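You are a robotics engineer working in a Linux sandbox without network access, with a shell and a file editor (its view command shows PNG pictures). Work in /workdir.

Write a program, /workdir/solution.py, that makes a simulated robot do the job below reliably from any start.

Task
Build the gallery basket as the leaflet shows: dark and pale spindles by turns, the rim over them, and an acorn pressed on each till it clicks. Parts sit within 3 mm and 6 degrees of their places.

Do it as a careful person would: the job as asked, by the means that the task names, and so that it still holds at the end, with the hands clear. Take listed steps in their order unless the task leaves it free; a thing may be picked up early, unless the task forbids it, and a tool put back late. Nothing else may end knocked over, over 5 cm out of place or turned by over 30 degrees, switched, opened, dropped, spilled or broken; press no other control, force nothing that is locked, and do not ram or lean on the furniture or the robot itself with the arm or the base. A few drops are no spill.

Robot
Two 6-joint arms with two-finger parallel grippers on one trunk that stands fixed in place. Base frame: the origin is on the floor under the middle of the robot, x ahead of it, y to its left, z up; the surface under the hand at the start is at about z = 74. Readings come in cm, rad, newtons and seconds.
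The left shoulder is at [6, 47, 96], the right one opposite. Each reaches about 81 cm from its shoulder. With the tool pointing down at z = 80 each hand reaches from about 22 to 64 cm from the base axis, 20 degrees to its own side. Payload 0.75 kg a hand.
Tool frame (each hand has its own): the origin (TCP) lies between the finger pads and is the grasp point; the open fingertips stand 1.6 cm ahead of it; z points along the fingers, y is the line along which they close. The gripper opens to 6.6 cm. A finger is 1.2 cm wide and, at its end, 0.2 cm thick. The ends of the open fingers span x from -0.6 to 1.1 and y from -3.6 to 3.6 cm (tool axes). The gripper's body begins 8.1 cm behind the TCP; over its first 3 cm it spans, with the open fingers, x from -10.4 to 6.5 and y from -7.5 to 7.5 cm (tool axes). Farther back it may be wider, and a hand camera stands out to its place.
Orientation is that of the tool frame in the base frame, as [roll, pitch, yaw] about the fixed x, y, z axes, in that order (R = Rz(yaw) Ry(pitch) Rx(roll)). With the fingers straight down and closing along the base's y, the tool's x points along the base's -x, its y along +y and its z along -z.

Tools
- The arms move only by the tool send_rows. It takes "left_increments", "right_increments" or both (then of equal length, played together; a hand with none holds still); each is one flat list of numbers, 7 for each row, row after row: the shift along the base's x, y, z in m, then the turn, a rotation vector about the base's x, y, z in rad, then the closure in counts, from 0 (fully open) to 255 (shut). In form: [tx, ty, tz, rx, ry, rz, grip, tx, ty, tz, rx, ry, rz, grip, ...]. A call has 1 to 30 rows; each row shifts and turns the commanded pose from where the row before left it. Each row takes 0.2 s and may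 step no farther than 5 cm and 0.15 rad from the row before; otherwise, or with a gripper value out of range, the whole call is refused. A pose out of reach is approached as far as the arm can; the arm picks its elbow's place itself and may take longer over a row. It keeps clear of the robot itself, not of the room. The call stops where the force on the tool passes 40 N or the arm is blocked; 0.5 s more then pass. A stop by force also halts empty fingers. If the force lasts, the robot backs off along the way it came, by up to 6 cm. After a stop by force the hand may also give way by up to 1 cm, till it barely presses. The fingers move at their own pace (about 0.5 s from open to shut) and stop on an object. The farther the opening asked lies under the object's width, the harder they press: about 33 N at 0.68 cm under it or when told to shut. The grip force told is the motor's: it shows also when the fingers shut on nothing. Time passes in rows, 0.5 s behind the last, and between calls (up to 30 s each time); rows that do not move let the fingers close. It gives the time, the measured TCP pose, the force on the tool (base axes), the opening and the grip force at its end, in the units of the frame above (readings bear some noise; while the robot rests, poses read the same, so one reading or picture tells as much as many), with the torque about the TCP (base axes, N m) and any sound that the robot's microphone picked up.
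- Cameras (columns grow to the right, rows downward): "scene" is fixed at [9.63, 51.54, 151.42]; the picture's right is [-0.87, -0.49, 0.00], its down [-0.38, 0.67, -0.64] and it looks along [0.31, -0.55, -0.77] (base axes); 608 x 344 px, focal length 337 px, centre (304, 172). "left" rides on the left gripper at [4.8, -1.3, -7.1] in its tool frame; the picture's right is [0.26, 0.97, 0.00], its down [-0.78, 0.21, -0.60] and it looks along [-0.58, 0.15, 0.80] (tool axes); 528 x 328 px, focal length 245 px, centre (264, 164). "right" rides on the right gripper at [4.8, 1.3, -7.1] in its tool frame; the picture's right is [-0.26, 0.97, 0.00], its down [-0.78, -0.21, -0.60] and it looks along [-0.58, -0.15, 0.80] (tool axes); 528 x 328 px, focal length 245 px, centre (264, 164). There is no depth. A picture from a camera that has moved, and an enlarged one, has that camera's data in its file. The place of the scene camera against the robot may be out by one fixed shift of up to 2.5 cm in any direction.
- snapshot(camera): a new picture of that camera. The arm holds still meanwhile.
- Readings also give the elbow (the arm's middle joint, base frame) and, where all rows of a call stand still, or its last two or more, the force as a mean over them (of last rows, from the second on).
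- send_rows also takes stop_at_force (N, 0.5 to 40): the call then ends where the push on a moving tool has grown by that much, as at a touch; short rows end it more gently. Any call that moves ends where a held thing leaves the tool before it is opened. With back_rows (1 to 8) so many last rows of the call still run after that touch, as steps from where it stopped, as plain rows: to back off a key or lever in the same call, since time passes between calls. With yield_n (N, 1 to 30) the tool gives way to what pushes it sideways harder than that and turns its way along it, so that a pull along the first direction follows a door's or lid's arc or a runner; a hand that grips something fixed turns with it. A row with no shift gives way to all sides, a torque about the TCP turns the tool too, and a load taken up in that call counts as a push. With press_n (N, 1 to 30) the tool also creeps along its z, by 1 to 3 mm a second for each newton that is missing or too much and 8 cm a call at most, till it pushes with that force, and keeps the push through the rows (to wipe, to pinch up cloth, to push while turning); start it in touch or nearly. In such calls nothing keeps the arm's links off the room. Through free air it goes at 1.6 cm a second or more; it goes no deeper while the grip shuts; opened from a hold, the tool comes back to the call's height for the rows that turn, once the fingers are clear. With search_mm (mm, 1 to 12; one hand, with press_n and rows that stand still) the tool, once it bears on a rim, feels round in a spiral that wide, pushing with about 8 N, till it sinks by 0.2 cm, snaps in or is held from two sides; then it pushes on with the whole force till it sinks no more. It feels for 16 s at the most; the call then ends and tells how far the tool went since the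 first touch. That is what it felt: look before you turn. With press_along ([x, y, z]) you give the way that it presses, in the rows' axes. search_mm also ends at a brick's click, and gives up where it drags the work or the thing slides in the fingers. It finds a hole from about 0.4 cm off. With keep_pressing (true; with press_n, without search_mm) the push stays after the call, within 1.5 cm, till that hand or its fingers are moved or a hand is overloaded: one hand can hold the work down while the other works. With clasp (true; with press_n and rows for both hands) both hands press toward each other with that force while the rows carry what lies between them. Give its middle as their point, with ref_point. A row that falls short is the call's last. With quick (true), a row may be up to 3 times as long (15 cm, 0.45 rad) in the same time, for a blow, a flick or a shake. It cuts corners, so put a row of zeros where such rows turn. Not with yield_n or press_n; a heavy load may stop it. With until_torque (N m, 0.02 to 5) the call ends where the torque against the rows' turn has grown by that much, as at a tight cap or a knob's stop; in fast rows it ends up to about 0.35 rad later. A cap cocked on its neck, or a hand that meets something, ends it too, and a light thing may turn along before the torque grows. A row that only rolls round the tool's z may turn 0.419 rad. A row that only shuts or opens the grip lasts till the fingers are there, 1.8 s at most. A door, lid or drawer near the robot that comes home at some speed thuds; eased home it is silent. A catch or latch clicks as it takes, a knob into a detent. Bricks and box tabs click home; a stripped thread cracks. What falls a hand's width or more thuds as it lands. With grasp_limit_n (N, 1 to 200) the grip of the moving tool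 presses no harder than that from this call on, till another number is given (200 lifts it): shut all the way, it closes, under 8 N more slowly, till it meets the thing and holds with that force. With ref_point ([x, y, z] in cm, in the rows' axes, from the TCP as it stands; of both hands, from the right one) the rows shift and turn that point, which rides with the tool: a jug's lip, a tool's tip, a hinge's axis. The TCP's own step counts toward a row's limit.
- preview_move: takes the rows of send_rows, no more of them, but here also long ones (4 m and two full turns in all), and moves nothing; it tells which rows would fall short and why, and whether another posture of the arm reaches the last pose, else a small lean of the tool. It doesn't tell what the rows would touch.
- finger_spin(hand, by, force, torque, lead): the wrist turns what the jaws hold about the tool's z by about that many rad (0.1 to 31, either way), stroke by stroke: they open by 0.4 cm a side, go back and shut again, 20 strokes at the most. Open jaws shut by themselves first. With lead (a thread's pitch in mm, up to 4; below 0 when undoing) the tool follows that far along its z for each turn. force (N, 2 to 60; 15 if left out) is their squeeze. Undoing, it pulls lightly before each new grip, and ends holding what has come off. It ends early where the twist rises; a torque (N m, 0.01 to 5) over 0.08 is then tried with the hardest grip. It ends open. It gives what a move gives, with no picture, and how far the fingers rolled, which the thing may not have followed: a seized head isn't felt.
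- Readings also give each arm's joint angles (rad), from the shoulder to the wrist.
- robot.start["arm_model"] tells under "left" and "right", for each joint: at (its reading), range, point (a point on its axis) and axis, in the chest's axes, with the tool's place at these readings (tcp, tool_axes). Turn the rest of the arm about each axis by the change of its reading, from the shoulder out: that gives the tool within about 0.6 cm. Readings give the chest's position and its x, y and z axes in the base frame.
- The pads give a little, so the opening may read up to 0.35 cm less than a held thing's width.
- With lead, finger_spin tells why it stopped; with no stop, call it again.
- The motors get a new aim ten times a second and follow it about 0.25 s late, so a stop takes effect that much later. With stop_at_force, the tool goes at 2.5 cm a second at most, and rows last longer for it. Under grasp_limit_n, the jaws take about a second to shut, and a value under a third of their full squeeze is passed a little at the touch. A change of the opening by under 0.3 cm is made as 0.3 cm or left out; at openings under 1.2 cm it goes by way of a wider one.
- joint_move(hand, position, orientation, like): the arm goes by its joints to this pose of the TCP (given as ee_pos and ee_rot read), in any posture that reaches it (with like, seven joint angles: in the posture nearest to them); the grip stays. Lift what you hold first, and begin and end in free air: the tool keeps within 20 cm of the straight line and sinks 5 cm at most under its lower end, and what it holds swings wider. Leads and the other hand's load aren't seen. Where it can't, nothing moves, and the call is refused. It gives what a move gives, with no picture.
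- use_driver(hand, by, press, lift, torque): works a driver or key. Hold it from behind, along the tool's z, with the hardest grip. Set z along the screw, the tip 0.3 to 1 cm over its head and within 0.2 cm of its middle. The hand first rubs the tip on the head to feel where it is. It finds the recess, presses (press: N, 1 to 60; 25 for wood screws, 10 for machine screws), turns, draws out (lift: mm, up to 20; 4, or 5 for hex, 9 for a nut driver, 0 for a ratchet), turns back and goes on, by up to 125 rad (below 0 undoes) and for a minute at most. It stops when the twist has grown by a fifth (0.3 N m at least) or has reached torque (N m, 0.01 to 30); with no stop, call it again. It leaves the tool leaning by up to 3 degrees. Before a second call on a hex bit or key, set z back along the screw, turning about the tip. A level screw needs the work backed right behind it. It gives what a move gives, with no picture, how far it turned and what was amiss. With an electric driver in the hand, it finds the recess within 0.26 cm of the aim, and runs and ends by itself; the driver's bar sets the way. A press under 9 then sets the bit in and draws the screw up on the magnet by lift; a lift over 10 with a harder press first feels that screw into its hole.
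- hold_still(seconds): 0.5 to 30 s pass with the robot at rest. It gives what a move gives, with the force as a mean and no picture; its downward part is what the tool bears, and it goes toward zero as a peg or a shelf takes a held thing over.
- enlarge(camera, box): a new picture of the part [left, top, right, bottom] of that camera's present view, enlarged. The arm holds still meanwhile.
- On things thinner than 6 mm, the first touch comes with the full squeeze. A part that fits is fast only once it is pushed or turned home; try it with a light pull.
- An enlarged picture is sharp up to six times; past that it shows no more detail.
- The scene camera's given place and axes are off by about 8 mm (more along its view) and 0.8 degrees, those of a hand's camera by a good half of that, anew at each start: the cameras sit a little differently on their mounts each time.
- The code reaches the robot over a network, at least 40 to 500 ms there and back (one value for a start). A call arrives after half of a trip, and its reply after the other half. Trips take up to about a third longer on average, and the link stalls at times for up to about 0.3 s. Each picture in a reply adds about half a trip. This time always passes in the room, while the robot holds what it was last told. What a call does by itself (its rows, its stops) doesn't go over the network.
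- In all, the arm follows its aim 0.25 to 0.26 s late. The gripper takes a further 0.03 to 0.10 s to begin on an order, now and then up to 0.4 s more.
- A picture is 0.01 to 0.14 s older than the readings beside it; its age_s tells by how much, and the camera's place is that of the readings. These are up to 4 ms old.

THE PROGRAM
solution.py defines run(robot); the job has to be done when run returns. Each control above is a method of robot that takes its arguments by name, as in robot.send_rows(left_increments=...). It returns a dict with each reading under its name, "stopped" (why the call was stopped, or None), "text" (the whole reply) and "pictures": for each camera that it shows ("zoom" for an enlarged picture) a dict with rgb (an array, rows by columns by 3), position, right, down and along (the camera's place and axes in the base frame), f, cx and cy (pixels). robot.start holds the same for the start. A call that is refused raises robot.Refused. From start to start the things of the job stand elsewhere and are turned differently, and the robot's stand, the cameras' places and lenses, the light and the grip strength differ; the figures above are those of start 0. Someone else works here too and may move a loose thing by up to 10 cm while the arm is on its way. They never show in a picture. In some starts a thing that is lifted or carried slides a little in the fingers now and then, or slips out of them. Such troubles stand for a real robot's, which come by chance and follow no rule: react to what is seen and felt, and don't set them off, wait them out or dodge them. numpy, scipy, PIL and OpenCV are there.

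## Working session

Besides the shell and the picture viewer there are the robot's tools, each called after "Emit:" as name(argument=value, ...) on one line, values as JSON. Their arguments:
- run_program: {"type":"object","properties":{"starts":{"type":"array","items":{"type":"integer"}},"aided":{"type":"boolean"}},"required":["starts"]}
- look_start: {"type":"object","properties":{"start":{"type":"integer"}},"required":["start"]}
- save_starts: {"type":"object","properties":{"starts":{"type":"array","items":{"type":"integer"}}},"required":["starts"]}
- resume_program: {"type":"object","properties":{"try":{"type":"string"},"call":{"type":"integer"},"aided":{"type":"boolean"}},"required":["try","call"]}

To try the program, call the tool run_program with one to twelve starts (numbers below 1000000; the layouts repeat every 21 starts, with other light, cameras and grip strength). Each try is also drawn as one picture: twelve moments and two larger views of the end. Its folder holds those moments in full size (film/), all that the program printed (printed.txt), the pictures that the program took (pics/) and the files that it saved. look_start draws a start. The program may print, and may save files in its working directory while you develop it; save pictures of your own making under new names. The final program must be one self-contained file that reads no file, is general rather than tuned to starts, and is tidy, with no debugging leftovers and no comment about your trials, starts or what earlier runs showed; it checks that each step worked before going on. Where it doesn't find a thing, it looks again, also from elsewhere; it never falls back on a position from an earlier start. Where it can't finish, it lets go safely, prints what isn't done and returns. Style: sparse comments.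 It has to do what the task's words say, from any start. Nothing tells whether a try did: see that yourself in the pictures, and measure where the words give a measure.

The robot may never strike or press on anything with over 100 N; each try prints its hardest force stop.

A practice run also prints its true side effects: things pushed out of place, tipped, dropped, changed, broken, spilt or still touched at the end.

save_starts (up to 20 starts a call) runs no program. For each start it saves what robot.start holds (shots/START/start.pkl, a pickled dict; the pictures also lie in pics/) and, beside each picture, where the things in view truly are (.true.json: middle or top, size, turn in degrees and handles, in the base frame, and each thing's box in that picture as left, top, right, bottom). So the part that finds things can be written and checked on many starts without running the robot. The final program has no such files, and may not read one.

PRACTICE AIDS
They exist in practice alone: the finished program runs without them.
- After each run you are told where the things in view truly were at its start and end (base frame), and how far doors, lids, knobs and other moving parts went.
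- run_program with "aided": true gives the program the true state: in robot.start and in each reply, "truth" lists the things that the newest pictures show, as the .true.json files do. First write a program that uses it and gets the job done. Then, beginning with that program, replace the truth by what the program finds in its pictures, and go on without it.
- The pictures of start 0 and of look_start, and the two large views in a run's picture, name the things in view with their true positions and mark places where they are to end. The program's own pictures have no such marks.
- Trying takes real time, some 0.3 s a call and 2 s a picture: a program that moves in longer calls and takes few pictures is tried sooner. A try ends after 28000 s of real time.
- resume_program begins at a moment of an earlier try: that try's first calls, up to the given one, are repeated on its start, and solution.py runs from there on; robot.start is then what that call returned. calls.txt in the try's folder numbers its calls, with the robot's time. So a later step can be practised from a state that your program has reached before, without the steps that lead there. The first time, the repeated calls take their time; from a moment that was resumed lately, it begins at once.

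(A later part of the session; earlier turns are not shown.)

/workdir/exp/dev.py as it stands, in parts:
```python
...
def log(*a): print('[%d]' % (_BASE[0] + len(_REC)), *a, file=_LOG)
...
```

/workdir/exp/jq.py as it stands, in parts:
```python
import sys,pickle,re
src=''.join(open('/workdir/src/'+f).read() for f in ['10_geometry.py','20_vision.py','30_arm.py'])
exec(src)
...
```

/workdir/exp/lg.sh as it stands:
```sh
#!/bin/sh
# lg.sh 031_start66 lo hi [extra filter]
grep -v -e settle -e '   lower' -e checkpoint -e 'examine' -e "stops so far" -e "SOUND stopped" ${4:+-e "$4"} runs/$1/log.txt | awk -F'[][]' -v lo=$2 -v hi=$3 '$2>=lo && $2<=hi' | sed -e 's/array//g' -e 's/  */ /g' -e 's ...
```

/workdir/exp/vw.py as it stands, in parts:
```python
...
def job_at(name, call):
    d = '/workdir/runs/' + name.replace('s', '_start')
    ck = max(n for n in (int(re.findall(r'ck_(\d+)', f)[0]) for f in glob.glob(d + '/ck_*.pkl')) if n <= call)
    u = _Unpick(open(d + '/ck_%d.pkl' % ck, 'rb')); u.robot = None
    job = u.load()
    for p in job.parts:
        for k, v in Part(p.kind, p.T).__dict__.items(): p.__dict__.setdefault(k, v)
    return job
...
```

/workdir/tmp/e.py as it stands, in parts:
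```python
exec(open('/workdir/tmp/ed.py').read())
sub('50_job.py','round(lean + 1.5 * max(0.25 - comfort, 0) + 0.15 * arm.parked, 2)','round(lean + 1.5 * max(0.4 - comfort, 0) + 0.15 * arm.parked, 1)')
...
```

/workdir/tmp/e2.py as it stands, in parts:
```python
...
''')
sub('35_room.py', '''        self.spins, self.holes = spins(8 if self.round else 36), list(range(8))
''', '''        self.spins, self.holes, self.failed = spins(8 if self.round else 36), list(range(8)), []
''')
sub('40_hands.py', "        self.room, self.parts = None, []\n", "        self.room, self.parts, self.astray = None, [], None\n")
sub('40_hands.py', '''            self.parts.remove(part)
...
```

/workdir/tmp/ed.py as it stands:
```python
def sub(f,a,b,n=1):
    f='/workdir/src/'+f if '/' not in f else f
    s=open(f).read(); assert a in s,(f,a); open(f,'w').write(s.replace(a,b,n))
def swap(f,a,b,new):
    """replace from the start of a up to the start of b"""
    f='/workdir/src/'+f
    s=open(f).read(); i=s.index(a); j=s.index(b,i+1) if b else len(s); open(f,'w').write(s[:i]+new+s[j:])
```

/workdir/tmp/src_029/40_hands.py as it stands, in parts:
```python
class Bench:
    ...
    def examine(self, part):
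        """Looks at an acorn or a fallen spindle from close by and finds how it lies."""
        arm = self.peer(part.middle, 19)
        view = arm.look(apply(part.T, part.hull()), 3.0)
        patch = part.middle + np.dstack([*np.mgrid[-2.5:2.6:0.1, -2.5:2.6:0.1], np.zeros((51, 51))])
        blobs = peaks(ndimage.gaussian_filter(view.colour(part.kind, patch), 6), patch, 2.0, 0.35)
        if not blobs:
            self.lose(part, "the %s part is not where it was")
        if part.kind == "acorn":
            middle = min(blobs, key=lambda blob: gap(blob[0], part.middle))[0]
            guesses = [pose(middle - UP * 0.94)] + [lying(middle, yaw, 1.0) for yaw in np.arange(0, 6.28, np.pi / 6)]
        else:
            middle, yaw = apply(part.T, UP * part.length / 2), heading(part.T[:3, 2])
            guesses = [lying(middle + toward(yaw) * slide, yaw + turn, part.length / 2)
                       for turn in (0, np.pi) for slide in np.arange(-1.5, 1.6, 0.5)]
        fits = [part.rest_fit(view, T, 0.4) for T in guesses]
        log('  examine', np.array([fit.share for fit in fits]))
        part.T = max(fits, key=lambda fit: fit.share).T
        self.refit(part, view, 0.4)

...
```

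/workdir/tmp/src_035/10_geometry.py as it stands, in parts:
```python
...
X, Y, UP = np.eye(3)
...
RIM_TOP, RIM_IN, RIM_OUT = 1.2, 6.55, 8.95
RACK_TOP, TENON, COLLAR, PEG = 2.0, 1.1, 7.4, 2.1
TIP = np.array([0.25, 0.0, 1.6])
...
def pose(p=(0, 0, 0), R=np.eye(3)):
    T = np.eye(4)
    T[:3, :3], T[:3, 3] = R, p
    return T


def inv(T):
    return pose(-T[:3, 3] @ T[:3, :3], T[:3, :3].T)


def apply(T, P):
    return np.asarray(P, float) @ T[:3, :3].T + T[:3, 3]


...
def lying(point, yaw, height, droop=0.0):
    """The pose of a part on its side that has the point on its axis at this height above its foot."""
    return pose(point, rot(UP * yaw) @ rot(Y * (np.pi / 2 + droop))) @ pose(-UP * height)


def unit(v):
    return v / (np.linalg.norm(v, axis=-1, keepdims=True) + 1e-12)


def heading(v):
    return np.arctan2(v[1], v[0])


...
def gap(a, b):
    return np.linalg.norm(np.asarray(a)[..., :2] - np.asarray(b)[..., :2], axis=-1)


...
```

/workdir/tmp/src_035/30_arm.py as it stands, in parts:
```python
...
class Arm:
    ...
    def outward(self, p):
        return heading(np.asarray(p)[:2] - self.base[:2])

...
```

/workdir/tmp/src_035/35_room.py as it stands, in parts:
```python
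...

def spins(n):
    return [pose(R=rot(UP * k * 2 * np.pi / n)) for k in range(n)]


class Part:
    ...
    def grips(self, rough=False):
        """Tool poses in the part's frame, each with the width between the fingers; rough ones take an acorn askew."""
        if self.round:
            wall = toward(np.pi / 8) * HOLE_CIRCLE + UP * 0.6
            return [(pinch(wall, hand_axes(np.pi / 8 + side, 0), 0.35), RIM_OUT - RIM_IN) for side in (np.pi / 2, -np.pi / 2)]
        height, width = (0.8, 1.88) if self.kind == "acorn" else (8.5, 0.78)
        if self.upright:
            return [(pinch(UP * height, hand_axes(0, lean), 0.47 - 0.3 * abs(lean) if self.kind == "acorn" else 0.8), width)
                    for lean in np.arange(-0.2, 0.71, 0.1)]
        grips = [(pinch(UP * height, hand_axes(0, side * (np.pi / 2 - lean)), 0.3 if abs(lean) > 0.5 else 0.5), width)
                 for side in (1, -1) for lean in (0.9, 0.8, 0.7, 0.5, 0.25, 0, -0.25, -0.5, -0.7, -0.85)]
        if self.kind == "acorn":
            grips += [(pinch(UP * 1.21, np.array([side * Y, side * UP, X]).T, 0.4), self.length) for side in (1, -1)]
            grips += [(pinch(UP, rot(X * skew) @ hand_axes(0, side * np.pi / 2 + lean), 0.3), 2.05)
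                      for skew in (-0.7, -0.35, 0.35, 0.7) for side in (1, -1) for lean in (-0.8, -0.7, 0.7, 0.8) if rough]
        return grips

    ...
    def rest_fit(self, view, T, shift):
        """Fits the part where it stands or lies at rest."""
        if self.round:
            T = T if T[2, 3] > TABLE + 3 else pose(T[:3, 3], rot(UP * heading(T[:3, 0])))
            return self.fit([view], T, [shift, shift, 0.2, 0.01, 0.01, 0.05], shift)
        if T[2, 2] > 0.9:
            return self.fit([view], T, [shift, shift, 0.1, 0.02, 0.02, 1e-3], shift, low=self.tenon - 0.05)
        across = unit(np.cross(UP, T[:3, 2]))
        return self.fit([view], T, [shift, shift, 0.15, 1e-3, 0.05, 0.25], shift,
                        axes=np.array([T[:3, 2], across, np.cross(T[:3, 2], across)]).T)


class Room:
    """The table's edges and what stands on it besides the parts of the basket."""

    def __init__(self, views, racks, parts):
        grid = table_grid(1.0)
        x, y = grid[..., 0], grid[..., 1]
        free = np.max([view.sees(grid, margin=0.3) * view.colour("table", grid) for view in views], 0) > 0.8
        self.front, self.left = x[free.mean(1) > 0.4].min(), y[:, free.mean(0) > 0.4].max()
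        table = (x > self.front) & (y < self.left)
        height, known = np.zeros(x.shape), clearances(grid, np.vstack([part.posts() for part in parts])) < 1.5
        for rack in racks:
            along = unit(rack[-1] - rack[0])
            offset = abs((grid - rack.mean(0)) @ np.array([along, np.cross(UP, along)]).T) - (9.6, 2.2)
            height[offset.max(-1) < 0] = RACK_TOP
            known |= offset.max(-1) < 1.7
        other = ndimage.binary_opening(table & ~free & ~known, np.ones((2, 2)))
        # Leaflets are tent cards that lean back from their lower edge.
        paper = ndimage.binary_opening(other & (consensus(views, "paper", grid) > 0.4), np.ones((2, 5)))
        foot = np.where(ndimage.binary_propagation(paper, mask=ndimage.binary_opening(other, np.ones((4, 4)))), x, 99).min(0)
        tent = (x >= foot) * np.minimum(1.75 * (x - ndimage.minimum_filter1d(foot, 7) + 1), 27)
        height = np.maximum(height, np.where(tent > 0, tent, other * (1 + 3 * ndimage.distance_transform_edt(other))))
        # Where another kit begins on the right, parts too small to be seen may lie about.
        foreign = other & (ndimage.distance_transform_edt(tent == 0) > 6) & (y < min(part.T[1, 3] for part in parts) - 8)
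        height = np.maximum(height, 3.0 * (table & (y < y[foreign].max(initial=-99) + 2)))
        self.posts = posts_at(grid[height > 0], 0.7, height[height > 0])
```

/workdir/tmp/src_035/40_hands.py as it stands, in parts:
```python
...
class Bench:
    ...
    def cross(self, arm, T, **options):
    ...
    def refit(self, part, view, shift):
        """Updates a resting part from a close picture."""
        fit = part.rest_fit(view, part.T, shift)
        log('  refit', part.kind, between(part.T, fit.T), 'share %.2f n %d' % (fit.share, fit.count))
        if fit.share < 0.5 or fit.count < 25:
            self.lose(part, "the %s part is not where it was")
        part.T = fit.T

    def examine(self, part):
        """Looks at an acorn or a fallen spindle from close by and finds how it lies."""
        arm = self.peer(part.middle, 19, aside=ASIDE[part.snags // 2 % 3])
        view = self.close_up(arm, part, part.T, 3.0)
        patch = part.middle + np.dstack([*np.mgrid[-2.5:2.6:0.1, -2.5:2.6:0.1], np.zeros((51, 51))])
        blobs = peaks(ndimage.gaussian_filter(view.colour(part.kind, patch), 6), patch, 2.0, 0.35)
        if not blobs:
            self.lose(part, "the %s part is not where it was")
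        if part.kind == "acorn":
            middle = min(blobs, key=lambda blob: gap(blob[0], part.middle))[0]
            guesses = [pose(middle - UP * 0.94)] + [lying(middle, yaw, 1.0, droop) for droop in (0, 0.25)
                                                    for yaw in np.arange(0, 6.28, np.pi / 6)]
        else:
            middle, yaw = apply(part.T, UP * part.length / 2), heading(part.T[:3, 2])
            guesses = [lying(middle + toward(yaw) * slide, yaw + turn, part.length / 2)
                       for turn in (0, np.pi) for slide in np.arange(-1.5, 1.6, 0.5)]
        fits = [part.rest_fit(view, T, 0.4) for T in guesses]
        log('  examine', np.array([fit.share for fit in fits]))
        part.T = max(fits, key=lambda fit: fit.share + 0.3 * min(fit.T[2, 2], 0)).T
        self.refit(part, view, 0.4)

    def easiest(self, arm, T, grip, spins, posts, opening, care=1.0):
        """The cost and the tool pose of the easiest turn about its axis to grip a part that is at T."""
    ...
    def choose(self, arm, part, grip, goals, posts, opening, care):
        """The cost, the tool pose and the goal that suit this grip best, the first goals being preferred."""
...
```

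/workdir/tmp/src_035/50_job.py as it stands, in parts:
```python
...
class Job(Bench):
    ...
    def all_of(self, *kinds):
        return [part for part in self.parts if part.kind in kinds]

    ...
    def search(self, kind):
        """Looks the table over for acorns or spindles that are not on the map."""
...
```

```bash
cd /workdir && exp/lg.sh 035_start107 253 1400 | grep  "plan\|SETB\|sweep\|search\|tow\|gripped" | cut -c1-200 | grep -v "plan dark\|plan pale\|gripped 0.6" | head -70; echo; exp/lg.sh 035_start108 700 1200 | grep  "plan\|SETB\|sweep\|search\|tow" | cut -c1-200 | head -40
```

```text
[253] plan acorn [62.28 -1.54 74.92] [ 0.22 -0.98 0.02] cost inf None
[291] plan acorn [62.28 -1.54 74.92] [ 0.22 -0.98 0.02] cost inf None
[324] plan acorn [62.28 -1.54 74.92] [ 0.22 -0.98 0.02] cost inf None
[358] plan acorn [62.28 -1.54 74.92] [ 0.22 -0.98 0.02] cost inf None
[395] plan acorn [62.28 -1.54 74.92] [ 0.22 -0.98 0.02] cost inf None
[436] plan acorn [62.28 -1.54 74.92] [ 0.22 -0.98 0.02] cost inf None
[484] plan acorn [62.28 -1.54 74.92] [ 0.22 -0.98 0.02] cost inf None
[514] plan acorn [62.28 -1.54 74.92] [ 0.22 -0.98 0.02] cost inf None
[514] plan rim [36.47 20.63 74. ] [0. 0. 1.] cost 0.03 ('left', ([ 0., 0., -1.]), ([37.24, -0.14, 82.12]))
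[526] gripped 2.35
[560] plan acorn [ 43.21 -21.34 74.96] [-0.52 0.85 0. ] cost 4.00 None
[560] plan acorn [ 43.21 -21.34 74.96] [-0.52 0.85 0. ] cost 0.05 ('right', ([-0., 0., -1.]), ([ 41.53, -25.1 , 74.94]))
[574] gripped 2.26
[584] plan acorn [ 47.27 -19.11 74.95] [1. 0.01 0.01] cost 4.00 None
[584] plan acorn [ 47.27 -19.11 74.95] [1. 0.01 0.01] cost 0.03 ('right', ([ 0.01, 0. , -1. ]), ([ 42.89, -32.44, 74.94]))
[594] gripped 1.66
[606] plan acorn [63.56 -8.59 74.97] [-0.56 0.83 -0.01] cost 4.00 None
[606] plan acorn [63.56 -8.59 74.97] [-0.56 0.83 -0.01] cost 0.50 ('right', ([ 0.54, 0.35, -0.76]), ([ 44.81, -47.97, 74.94]))
[617] gripped 2.29
[628] plan acorn [ 48.57 -28.2 74.96] [ 0.11 -0.99 -0.01] cost 4.00 None
[628] plan acorn [ 48.57 -28.2 74.96] [ 0.11 -0.99 -0.01] cost 0.13 ('right', ([-0. , 0.01, -1. ]), ([ 48.11, -27.19, 74.94]))
[641] gripped 2.28
[650] plan acorn [ 34.97 -20.9 74.9 ] [0.74 0.67 0.01] cost 4.00 None
[650] plan acorn [ 34.97 -20.9 74.9 ] [0.74 0.67 0.01] cost 0.03 ('right', ([ 0.01, 0. , -1. ]), ([ 34.82, -20.16, 74.94]))
[660] gripped 1.66
[670] plan acorn [ 41.59 -25.1 74.95] [0.39 0.92 0.01] cost 1.09 ('right', ([-0.28, -0.66, -0.7 ]), ([ 42., -24., 74.]))
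[683] gripped 1.66
[699] plan acorn [ 42.11 -23.84 74.07] [0. 0.01 1. ] cost 0.26 ('right', ([-0.09, -0.06, -0.99]), ([31.51, -5.39, 83.33]))
[709] gripped 1.78
[729] plan acorn [62.36 -1.49 74.89] [ 0.24 -0.97 -0.01] cost 4.00 None
[729] plan acorn [62.36 -1.49 74.89] [ 0.24 -0.97 -0.01] cost 4.00 None
[729] sweep 7
[729] sweep right [ 0.56 0.44 -0.7 ] [-3.09 3.93 0. ] 0.03935846838771506
[748] plan acorn [ 48.16 -27.13 74.9 ] [-0.12 0.99 -0. ] cost 0.98 ('right', ([ 0.09, -0.71, -0.7 ]), ([ 44., -24., 74.]))
[760] gripped 1.66
[775] plan acorn [ 44.01 -24.15 74.09] [0.01 0. 1. ] cost 0.24 ('right', ([-0.09, -0.05, -0.99]), ([36.88, -7.97, 83.33]))
[786] gripped 1.78
[811] plan acorn [ 36.91 -30.52 74.83] [0.89 0.45 0.01] cost 1.47 ('right', ([-0.51, -0.41, -0.76]), ([ 40., -26., 74.]))
[821] gripped 1.68
[833] plan acorn [ 40.14 -26.01 74.13] [0.02 0. 1. ] cost 0.22 ('right', ([ 0.07, 0.05, -1. ]), ([29.47, 0.12, 83.26]))
[844] gripped 1.78
[867] plan acorn [ 42.85 -32.55 74.9 ] [0.93 0.36 0.01] cost 0.91 ('right', ([-0.59, -0.23, -0.77]), ([ 42., -28., 74.]))
[877] gripped 1.66
[891] plan acorn [ 42.05 -27.93 74.17] [ 0.01 -0. 1. ] cost 0.22 ('right', ([ 0.08, 0.05, -1. ]), ([42.4 , -5.93, 83.28]))
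[902] gripped 1.8
[948] plan acorn [ 42.93 -38.29 74.9 ] [0.97 0.23 0.01] cost 0.80 ('right', ([-0.62, -0.15, -0.77]), ([ 42., -30., 74.]))
[958] gripped 1.66
[971] plan acorn [ 41.72 -29.86 74.14] [0. 0. 1.] cost 0.26 ('right', ([ 0.17, 0.1 , -0.98]), ([32.02, 5.57, 83.23]))
[982] gripped 1.76
[1010] plan acorn [ 44.34 -48.15 74.95] [ 1. -0. 0.01] cost 0.80 ('right', ([-0.64, 0. , -0.77]), ([ 42., -30., 74.]))
[1022] gripped 1.66
[1037] plan acorn [ 42.06 -30.06 74.1 ] [0.02 0. 1. ] cost 0.35 ('right', ([ 0.15, 0.1 , -0.98]), ([44.97, -0.56, 83.26]))
[1047] gripped 1.77
[1074] plan acorn [ 35.24 -20.42 75.29] [ 0.92 0.2 -0.34] cost 4.00 None
[1074] plan acorn [ 35.24 -20.42 75.29] [ 0.92 0.2 -0.34] cost 0.13 ('right', ([-0.31, -0.16, -0.94]), ([ 38.98, -26.63, 74.94]))
[1086] gripped 1.76
[1100] plan acorn [61.31 2.03 74.88] [-0.63 -0.78 -0. ] cost 1.69 ('right', ([ 0.57, 0.54, -0.61]), ([ 46., -34., 74.]))
[1112] gripped 1.68
[1124] plan acorn [ 46.22 -34.01 74.15] [ 0.01 -0.02 1. ] cost 0.64 ('right', ([ 0.28, -0.04, -0.96]), ([37.53, 7.56, 83.25]))
[1138] gripped 1.77
[1163] plan acorn [ 39.15 -26.71 74.98] [ 0.82 0.54 -0.17] cost 4.00 None
[1163] plan acorn [ 39.15 -26.71 74.98] [ 0.82 0.54 -0.17] cost 0.05 ('right', ([-0.16, -0.06, -0.99]), ([ 38.98, -26.63, 74.94]))
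[1174] gripped 1.68
[1185] plan acorn [ 38.91 -26.74 74.94] [ 0.84 0.52 -0.16] cost 4.00 None
[1185] plan acorn [ 38.91 -26.74 74.94] [ 0.84 0.52 -0.16] cost 0.08 ('right', ([-0.16, -0.05, -0.99]), ([ 38.98, -26.63, 74.94]))
[1198] gripped 1.68
[1209] plan acorn [ 39.26 -26.58 75.1 ] [ 0.84 0.52 -0.18] cost 4.00 None
[1209] plan acorn [ 39.26 -26.58 75.1 ] [ 0.84 0.52 -0.18] cost 0.05 ('right', ([-0.19, -0.04, -0.98]), ([ 38.98, -26.63, 74.94]))
[1222] gripped 1.66
[1232] plan acorn [ 39.39 -27.2 75.12] [ 0.81 0.53 -0.24] cost 4.00 None

[702] plan acorn [ 35.07 -20.06 74.94] [0.99 0.13 0.02] cost 0.89 ('right', ([-0.76, -0.1 , -0.64]), ([ 36., -22., 74.]))
[730] plan acorn [ 36. -21.87 74.24] [0. 0.01 1. ] cost 0.23 ('right', ([-0.08, -0.07, -0.99]), ([40.18, -8.15, 83.24]))
[763] plan acorn [55.7 2.43 74.81] [-0.8 0.6 0. ] cost 4.00 None
[763] plan acorn [55.7 2.43 74.81] [-0.8 0.6 0. ] cost 4.00 None
[763] plan acorn [55.7 2.43 74.81] [-0.8 0.6 0. ] cost inf None
[763] SETBACK the acorn part cannot be taken where it lies
[768] plan acorn [ 42.17 -29.25 75.02] [-0.1 1. 0. ] cost 0.90 ('right', ([ 0.07, -0.71, -0.7 ]), ([ 40., -26., 74.]))
[796] plan acorn [ 40.19 -25.89 74.24] [-0. 0. 1.] cost 0.23 ('right', ([ 0.08, 0.06, -0.99]), ([29.32, 1.15, 83.32]))
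[833] plan acorn [ 45.49 -34.86 75.03] [0.62 0.78 0. ] cost 0.92 ('right', ([-0.4 , -0.5 , -0.77]), ([ 40., -26., 74.]))
[860] plan acorn [ 40.21 -26.01 74.23] [0.01 0.01 1. ] cost 0.25 ('right', ([ 0.14, 0.12, -0.98]), ([44.02, -3.64, 83.25]))
[898] plan acorn [ 35.35 -34.94 75.03] [ 0.68 -0.74 0.02] cost 0.98 ('right', ([-0.43, 0.46, -0.78]), ([ 42., -30., 74.]))
[924] plan acorn [ 42.09 -29.95 74.31] [0.03 0.01 1. ] cost 0.31 ('right', ([ 0.14, 0.09, -0.99]), ([33.06, 5.71, 83.14]))
[961] plan acorn [ 44.89 -42.18 75.15] [0.99 0.12 0.01] cost 0.82 ('right', ([-0.63, -0.08, -0.77]), ([ 42., -30., 74.]))
[990] plan acorn [ 42.02 -30.02 74.32] [-0. 0.01 1. ] cost 0.61 ('right', ([ 0.1 , 0.27, -0.96]), ([43.58, 2.39, 83.2 ]))
[1027] plan acorn [55.74 2.44 74.79] [-0.8 0.6 -0. ] cost 4.00 None
[1027] plan acorn [55.74 2.44 74.79] [-0.8 0.6 -0. ] cost 4.00 None
[1027] plan acorn [55.74 2.44 74.79] [-0.8 0.6 -0. ] cost 1.09 ('left', ([ 0.35, -0.54, -0.76]), ([55.74, 2.44, 74.79]))
[1051] plan acorn [40. 26.13 75.12] [-0.91 0.42 0. ] cost 4.00 None
[1051] plan acorn [40. 26.13 75.12] [-0.91 0.42 0. ] cost 0.13 ('left', ([-0., 0., -1.]), ([38.98, 26.63, 74.94]))
[1072] plan acorn [39.3 26.52 74.89] [ 0.85 -0.52 0.01] cost 0.84 ('left', ([-0.54, 0.33, -0.77]), ([40., 26., 74.]))
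[1097] plan acorn [39.99 26.03 74.08] [0. 0.01 1. ] cost 0.24 ('left', ([ 0.08, -0.06, -0.99]), ([39.07, 6.23, 83.24]))
```

```bash
cd /workdir && exp/lg.sh 035_start107 1070 1400 | grep -v "settle\|lower" | cut -c1-200 | head -90
```

```text
[1074] refit acorn [ 0.02 0. 0.01 -0.01 0.03 0. ] share 0.95 n 139
[1074] plan acorn [ 35.24 -20.42 75.29] [ 0.92 0.2 -0.34] cost 4.00 None
[1074] plan acorn [ 35.24 -20.42 75.29] [ 0.92 0.2 -0.34] cost 0.13 ('right', ([-0.31, -0.16, -0.94]), ([ 38.98, -26.63, 74.94]))
[1079] refit acorn [ 0.04 -0. -0. -0.01 0.02 -0. ] share 0.99 n 154
[1081] refit acorn [ 0.01 -0.01 0. 0. 0. 0. ] share 0.98 n 156
[1085] at grip [-0.03 -0.11 -0.06 -0. 0. 0. ]
[1086] gripped 1.76
[1100] refit acorn [-0. 0. 0. -0. 0. -0.] share 0.98 n 128
[1100] plan acorn [61.31 2.03 74.88] [-0.63 -0.78 -0. ] cost 1.69 ('right', ([ 0.57, 0.54, -0.61]), ([ 46., -34., 74.]))
[1104] refit acorn [ 0.1 -0.18 0.02 0. -0. -0. ] share 0.88 n 114
[1106] refit acorn [-0.04 0.06 0.06 0. -0. 0.01] share 0.89 n 111
[1111] at grip [ 0.01 0.08 0.05 -0. -0. -0. ]
[1112] gripped 1.68
[1124] refit acorn [-0. 0. -0. 0. 0. -0.] share 0.92 n 121
[1124] plan acorn [ 46.22 -34.01 74.15] [ 0.01 -0.02 1. ] cost 0.64 ('right', ([ 0.28, -0.04, -0.96]), ([37.53, 7.56, 83.25]))
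[1127] refit acorn [-0.06 -0.01 -0.04 -0.01 -0.01 -0. ] share 0.98 n 130
[1129] refit acorn [ 0.01 -0.02 -0.01 -0. -0. 0. ] share 0.96 n 130
[1137] at grip [ 0.07 0.08 0.05 -0.02 0.01 -0.01]
[1138] gripped 1.77
[1143] basket [ 0.06 0. -0.07 -0. -0. 0. ] share 0.87 n 208 doubt 0.056
[1144] in hand [-0.02 -0.03 0.09 0.01 0.02 -0. ] shares [0.88] 97
[1150] hover [-0.05 -0.06 0.51]
[1152] entered 0
[1154] SOUND heard snap
[1154] push 8 [-0.07 -0.1 -0.13] [ 6.56 10.4 16.94] 1.77
[1163] refit acorn [ 0.01 0.01 0.03 -0.01 0.02 -0. ] share 0.99 n 128
[1163] plan acorn [ 39.15 -26.71 74.98] [ 0.82 0.54 -0.17] cost 4.00 None
[1163] plan acorn [ 39.15 -26.71 74.98] [ 0.82 0.54 -0.17] cost 0.05 ('right', ([-0.16, -0.06, -0.99]), ([ 38.98, -26.63, 74.94]))
[1166] refit acorn [ 0.01 0.02 0.05 -0.01 0.01 -0. ] share 0.99 n 153
[1170] refit acorn [ 0. -0.01 0. 0. -0. 0. ] share 0.99 n 156
[1173] at grip [-0.07 0.04 0.08 0. -0. -0. ]
[1174] gripped 1.68
[1185] refit acorn [ 0.01 0.01 0.03 -0.02 0.03 -0. ] share 0.99 n 128
[1185] plan acorn [ 38.91 -26.74 74.94] [ 0.84 0.52 -0.16] cost 4.00 None
[1185] plan acorn [ 38.91 -26.74 74.94] [ 0.84 0.52 -0.16] cost 0.08 ('right', ([-0.16, -0.05, -0.99]), ([ 38.98, -26.63, 74.94]))
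[1188] refit acorn [ 0.01 0.01 0.04 -0.01 0.02 -0.01] share 0.99 n 150
[1190] refit acorn [ 0. -0. 0.06 0. -0. 0. ] share 0.99 n 162
[1197] at grip [-0.02 -0.05 0.01 -0.01 0.01 -0. ]
[1198] gripped 1.68
[1209] refit acorn [ 0. -0. -0.02 0. -0. 0. ] share 0.99 n 128
[1209] plan acorn [ 39.26 -26.58 75.1 ] [ 0.84 0.52 -0.18] cost 4.00 None
[1209] plan acorn [ 39.26 -26.58 75.1 ] [ 0.84 0.52 -0.18] cost 0.05 ('right', ([-0.19, -0.04, -0.98]), ([ 38.98, -26.63, 74.94]))
[1212] refit acorn [-0.04 0.02 0.01 -0. 0. -0. ] share 0.99 n 151
[1217] refit acorn [ 0.05 0.04 -0.03 0. -0. -0. ] share 0.99 n 152
[1221] at grip [-0.03 -0.02 -0.05 -0. -0. -0. ]
[1222] gripped 1.66
[1232] refit acorn [ 0. 0. -0. -0. 0. -0.] share 0.99 n 133
[1232] plan acorn [ 39.39 -27.2 75.12] [ 0.81 0.53 -0.24] cost 4.00 None
[1232] plan acorn [ 39.39 -27.2 75.12] [ 0.81 0.53 -0.24] cost 0.06 ('right', ([-0.23, -0.08, -0.97]), ([ 38.98, -26.63, 74.94]))
[1235] refit acorn [ 0.06 0.04 0.02 -0. 0. -0. ] share 0.98 n 150
[1237] refit acorn [-0.05 -0.05 0.03 -0. 0. -0. ] share 0.99 n 158
[1242] at grip [-0.1 0.03 -0.04 -0. 0.02 -0. ]
[1243] gripped 1.76
[1254] refit acorn [ 0.01 0.02 0.04 -0.03 0.03 -0. ] share 0.99 n 138
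[1254] plan acorn [ 39.97 -26.97 75.16] [ 0.67 0.65 -0.35] cost 4.00 None
[1254] plan acorn [ 39.97 -26.97 75.16] [ 0.67 0.65 -0.35] cost 0.20 ('right', ([-0.02, -0.13, -0.99]), ([ 38.98, -26.63, 74.94]))
[1257] refit acorn [ 0.02 -0. 0.03 -0.01 0.01 -0. ] share 0.99 n 141
[1261] refit acorn [-0.03 0.01 0.03 0. 0. 0. ] share 0.96 n 133
[1265] at grip [-0.03 -0.03 0.04 -0. -0. -0. ]
[1266] gripped 1.68
[1277] refit acorn [ 0. -0. -0.02 0. -0. 0. ] share 0.92 n 113
[1277] plan acorn [ 38.91 -26.63 74.85] [0.85 0.52 0.01] cost 0.82 ('right', ([-0.54, -0.33, -0.77]), ([ 40., -26., 74.]))
[1280] refit acorn [ 0.07 0.04 0.05 -0.01 0.01 -0. ] share 0.99 n 136
[1282] refit acorn [-0.01 -0.01 0.03 -0. 0. 0. ] share 0.99 n 134
[1288] at grip [ 0.02 0.06 0.06 -0. 0.01 0. ]
[1289] gripped 1.66
[1305] refit acorn [-0. 0. 0. 0.01 0. 0. ] share 0.92 n 120
[1305] plan acorn [ 39.94 -26.02 74.08] [ 0.01 -0.02 1. ] cost 0.74 ('right', ([-0.14, -0.35, -0.93]), ([42.98, 5.05, 83.23]))
[1308] refit acorn [ 0.04 0.03 0. -0.01 -0.01 -0. ] share 0.99 n 134
[1310] refit acorn [ 0. -0.03 -0.04 -0.01 0. 0. ] share 0.95 n 127
[1316] at grip [-0.01 0.03 -0.01 -0.02 0.02 -0. ]
[1317] gripped 1.66
[1322] basket [-0.02 -0.05 -0.04 -0. -0. -0. ] share 0.78 n 278 doubt 0.010
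[1323] in hand [ 0.02 -0.03 -0. 0.01 -0.01 -0. ] shares [0.83] 85
[1325] hover [-0.03 -0.12 0.38]
[1331] entered 0
[1332] SOUND heard snap
[1332] push 8 [-0.01 -0.02 -0.15] [ 5.97 7.76 13.18] 1.66
```

```bash
cd /workdir && cat > exp/idle.py <<'EOF'
import sys, glob, re
for d in sorted(sum([glob.glob('/workdir/runs/%s_*' % r) for r in sys.argv[1:]], [])):
    L = open(d + '/log.txt').read().split('\n')
    idle = most = steps = 0; prog = False; droop = []
    for l in L:
        if 'entered' in l or ('heard' in l and 'snap' in l): prog = True
        m = re.search(r'plan acorn \[([^]]*)\] \[([^]]*)\] cost (\S+) (\S+)', l)
        if m:
            z = float(m.group(2).split()[2])
            if z < -0.08: droop.append((round(z, 2), m.group(3)))
        if 'checkpoint' in l:
            steps += 1; idle = 0 if prog else idle + 1; most = max(most, idle); prog = False
    print(d[-12:], 'steps', steps, 'most idle', most, droop)
EOF
python3 exp/idle.py 034 035
```

```text
034_start101 steps 57 most idle 7 []
/034_start63 steps 53 most idle 7 []
/034_start65 steps 66 most idle 10 [(-0.18, '4.00'), (-0.18, '0.02'), (-0.17, '4.00'), (-0.17, '0.04'), (-0.19, '4.00'), (-0.19, '0.07'), (-0.18, '4.00'), (-0.18, '0.05'), (-0.18, '4.00'), (-0.18, '0.06')]
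/034_start73 steps 59 most idle 7 []
/034_start74 steps 58 most idle 6 []
/034_start84 steps 56 most idle 9 []
/034_start86 steps 63 most idle 7 [(-0.19, '4.00'), (-0.19, '0.04'), (-0.18, '4.00'), (-0.18, '0.03'), (-0.19, '4.00'), (-0.19, '0.03')]
/034_start88 steps 58 most idle 7 []
/034_start93 steps 72 most idle 9 [(-0.18, '4.00'), (-0.18, '0.05'), (-0.19, '4.00'), (-0.19, '0.16'), (-0.19, '4.00'), (-0.19, '0.17'), (-0.18, '4.00'), (-0.18, '0.14'), (-0.24, '4.00'), (-0.24, '0.14'), (-0.17, '4.00'), (-0.17, '0.07'), (-0.24, '4.00'), (-0.24, '0.10'), (-0.23, '4.00'), (-0.23, '0.03'), (-0.24, '4.00'), (-0.24, '0.11')]
/034_start94 steps 56 most idle 6 []
/034_start96 steps 55 most idle 7 []
/034_start98 steps 57 most idle 7 []
035_start102 steps 45 most idle 8 []
035_start103 steps 51 most idle 9 [(-0.19, '4.00'), (-0.19, '0.22'), (-0.19, '4.00'), (-0.19, '0.07'), (-0.17, '4.00'), (-0.17, '0.03')]
035_start104 steps 50 most idle 9 [(-0.16, '4.00'), (-0.16, '0.30'), (-0.17, '4.00'), (-0.17, '0.05')]
035_start105 steps 47 most idle 7 []
035_start106 steps 50 most idle 9 [(-0.18, '4.00'), (-0.18, '0.11')]
035_start107 steps 62 most idle 9 [(-0.34, '4.00'), (-0.34, '0.13'), (-0.17, '4.00'), (-0.17, '0.05'), (-0.16, '4.00'), (-0.16, '0.08'), (-0.18, '4.00'), (-0.18, '0.05'), (-0.24, '4.00'), (-0.24, '0.06'), (-0.35, '4.00'), (-0.35, '0.20')]
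035_start108 steps 55 most idle 8 []
035_start109 steps 49 most idle 6 []
035_start110 steps 50 most idle 7 []
035_start111 steps 48 most idle 6 []
035_start112 steps 51 most idle 8 []
035_start113 steps 50 most idle 8 [(-0.17, '1.62')]
```

```bash
cd /workdir && cat > exp/dr.py <<'EOF'
exec(open('/workdir/exp/vw.py').read())
def log(*a): pass
import time
job = job_at('035s107', 1200)
part = min((p for p in job.all_of('acorn') if p.seat is None), key=lambda p: gap(p.middle, (39, -26.6)))
print(part.T[:3, 3], part.T[:3, 2])
arm = job.right
posts = job.posts(part)
spots = job.spots(arm, part)
print(np.array(spots))
for p in spots[:3]:
    for droop in (0, 0.18, 0.25):
        row = []
        for turn in np.arange(-3.0, 3.1, 0.3):
            part.T = lying(p + UP * 0.94, arm.outward(p) + turn, 0.91, droop)
            best = np.inf
            for grip, width in part.grips():
                if grip[2, 2] > -0.6: continue
                c, tool = job.easiest(arm, part.T, grip, part.spins, posts, width + 1.4)
                if tool is not None:
                    g = inv(part.T) @ tool
                    best = min(best, c + job.choose(arm, part, g, [pose(s) for s in spots], posts, width + 1.4, 1.0)[0])
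            row.append(best)
        print(p[:2], droop, ' '.join('%4.1f' % v for v in row))
print(' ' * 17, ' '.join('%4.1f' % v for v in np.arange(-3.0, 3.1, 0.3)))
print(arm.chain.limits)
EOF
python3 exp/dr.py
```

```text
[ 38.82 -26.8   74.8 ] [0.85 0.52 0.  ]
[[ 40. -26.  74.]
 [ 42. -32.  74.]
 [ 44. -38.  74.]
 [ 46. -24.  74.]
 [ 34. -24.  74.]]
[ 40. -26.] 0  inf  inf  1.1  0.9  0.8  0.8  0.8  0.8  0.9  1.0  0.9  0.8  0.8  0.8  1.2  0.8  0.8  0.9  1.2  inf  inf
[ 40. -26.] 0.18  inf  inf  inf  1.5  1.5  1.5  1.4  1.6  1.7  inf  inf  inf  1.7  inf  inf  inf  1.5  1.6  inf  inf  inf
[ 40. -26.] 0.25  inf  inf  inf  inf  inf  inf  inf  inf  inf  inf  inf  inf  inf  inf  inf  inf  inf  inf  inf  inf  inf
[ 42. -32.] 0  inf  inf  1.1  0.9  0.8  0.8  0.8  0.8  0.8  1.0  1.0  1.0  0.8  0.8  0.8  0.8  0.8  0.9  1.2  inf  inf
[ 42. -32.] 0.18  inf  inf  inf  1.5  1.5  1.5  1.4  1.5  inf  inf  inf  1.8  1.6  1.5  1.4  1.5  1.5  1.5  inf  inf  inf
[ 42. -32.] 0.25  inf  inf  inf  inf  inf  inf  inf  inf  inf  inf  inf  inf  inf  inf  inf  inf  inf  inf  inf  inf  inf
[ 44. -38.] 0  inf  inf  1.1  0.9  0.8  0.8  0.8  0.8  0.8  1.0  1.0  1.0  0.8  0.8  0.8  0.8  0.8  0.9  1.2  inf  inf
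[ 44. -38.] 0.18  inf  inf  inf  1.5  1.5  1.5  1.4  1.5  1.6  inf  inf  inf  inf  1.5  1.4  1.5  1.5  1.5  inf  inf  inf
[ 44. -38.] 0.25  inf  inf  inf  inf  inf  inf  inf  inf  inf  inf  inf  inf  inf  inf  inf  inf  inf  inf  inf  inf  inf
                  -3.0 -2.7 -2.4 -2.1 -1.8 -1.5 -1.2 -0.9 -0.6 -0.3 -0.0  0.3  0.6  0.9  1.2  1.5  1.8  2.1  2.4  2.7  3.0
[[-3.05  3.05]
 [-1.62  1.42]
 [-0.16  2.91]
 [-3.05  3.05]
 [-1.83  2.2 ]
 [-3.05  3.05]]
```

```bash
cd /workdir && python3 - <<'EOF'
exec(open('/workdir/tmp/ed.py').read())
swap('35_room.py', "        across = unit(np.cross(UP, T[:3, 2]))\n", "\n\nclass Room", '''        across = unit(np.cross(UP, T[:3, 2]))
        spread, axes = [shift, shift, 0.15, 1e-3, 0.05, 0.25], np.array([T[:3, 2], across, np.cross(T[:3, 2], across)]).T
        if self.kind != "acorn":
            return self.fit([view], T, spread, shift, axes=axes)
        # An acorn may have tipped onto its nose; it is handled as if it lay level, and rocks upright when it is stood up.
        fit = max((self.fit([view], levelled(T, droop), spread, shift, axes=axes) for droop in (0, 0.25)),
                  key=lambda fit: fit.share + 0.3 * min(fit.T[2, 2], 0))
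        fit.droop = fit.T[2, 2]  #dev
        fit.T = levelled(fit.T)
        return fit
''')
sub('35_room.py', "def spins(n):", '''def levelled(T, droop=0.0):
    return lying(apply(T, UP * CUP), heading(T[:3, 2]), CUP, droop)


def spins(n):''')
sub('35_room.py', '(0.8, 1.88) if self.kind == "acorn"', '(CUP, 1.88) if self.kind == "acorn"')
sub('10_geometry.py', "RACK_TOP, TENON, COLLAR, PEG = 2.0, 1.1, 7.4, 2.1", "RACK_TOP, TENON, COLLAR, PEG, CUP = 2.0, 1.1, 7.4, 2.1, 0.8")
sub('40_hands.py', '''            guesses = [pose(middle - UP * 0.94)] + [lying(middle, yaw, 1.0, droop) for droop in (0, 0.25)
                                                    for yaw in np.arange(0, 6.28, np.pi / 6)]
''', '''            guesses = [pose(middle - UP * 0.94)] + [lying(middle, yaw, 1.0) for yaw in np.arange(0, 6.28, np.pi / 6)]
''')
sub('40_hands.py', "'share %.2f n %d' % (fit.share, fit.count))\n        if fit.share < 0.5", "'share %.2f n %d droop %.2f' % (fit.share, fit.count, getattr(fit, 'droop', 0)))\n        if fit.share < 0.5")
EOF
grep -n "def examine" -A24 src/40_hands.py
```

```text
119:    def examine(self, part):
120-        """Looks at an acorn or a fallen spindle from close by and finds how it lies."""
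121-        arm = self.peer(part.middle, 19, aside=ASIDE[part.snags // 2 % 3])
122-        view = self.close_up(arm, part, part.T, 3.0)
123-        patch = part.middle + np.dstack([*np.mgrid[-2.5:2.6:0.1, -2.5:2.6:0.1], np.zeros((51, 51))])
124-        blobs = peaks(ndimage.gaussian_filter(view.colour(part.kind, patch), 6), patch, 2.0, 0.35)
125-        if not blobs:
126-            self.lose(part, "the %s part is not where it was")
127-        if part.kind == "acorn":
128-            middle = min(blobs, key=lambda blob: gap(blob[0], part.middle))[0]
129-            guesses = [pose(middle - UP * 0.94)] + [lying(middle, yaw, 1.0) for yaw in np.arange(0, 6.28, np.pi / 6)]
130-        else:
131-            middle, yaw = apply(part.T, UP * part.length / 2), heading(part.T[:3, 2])
132-            guesses = [lying(middle + toward(yaw) * slide, yaw + turn, part.length / 2)
133-                       for turn in (0, np.pi) for slide in np.arange(-1.5, 1.6, 0.5)]
134-        fits = [part.rest_fit(view, T, 0.4) for T in guesses]
135-        log('  examine', np.array([fit.share for fit in fits]))
136-        part.T = max(fits, key=lambda fit: fit.share + 0.3 * min(fit.T[2, 2], 0)).T
137-        self.refit(part, view, 0.4)
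138-
139-    def easiest(self, arm, T, grip, spins, posts, opening, care=1.0):
140-        """The cost and the tool pose of the easiest turn about its axis to grip a part that is at T."""
141-        options = []
142-        for spin in spins:
143-            tool = T @ spin @ grip
```

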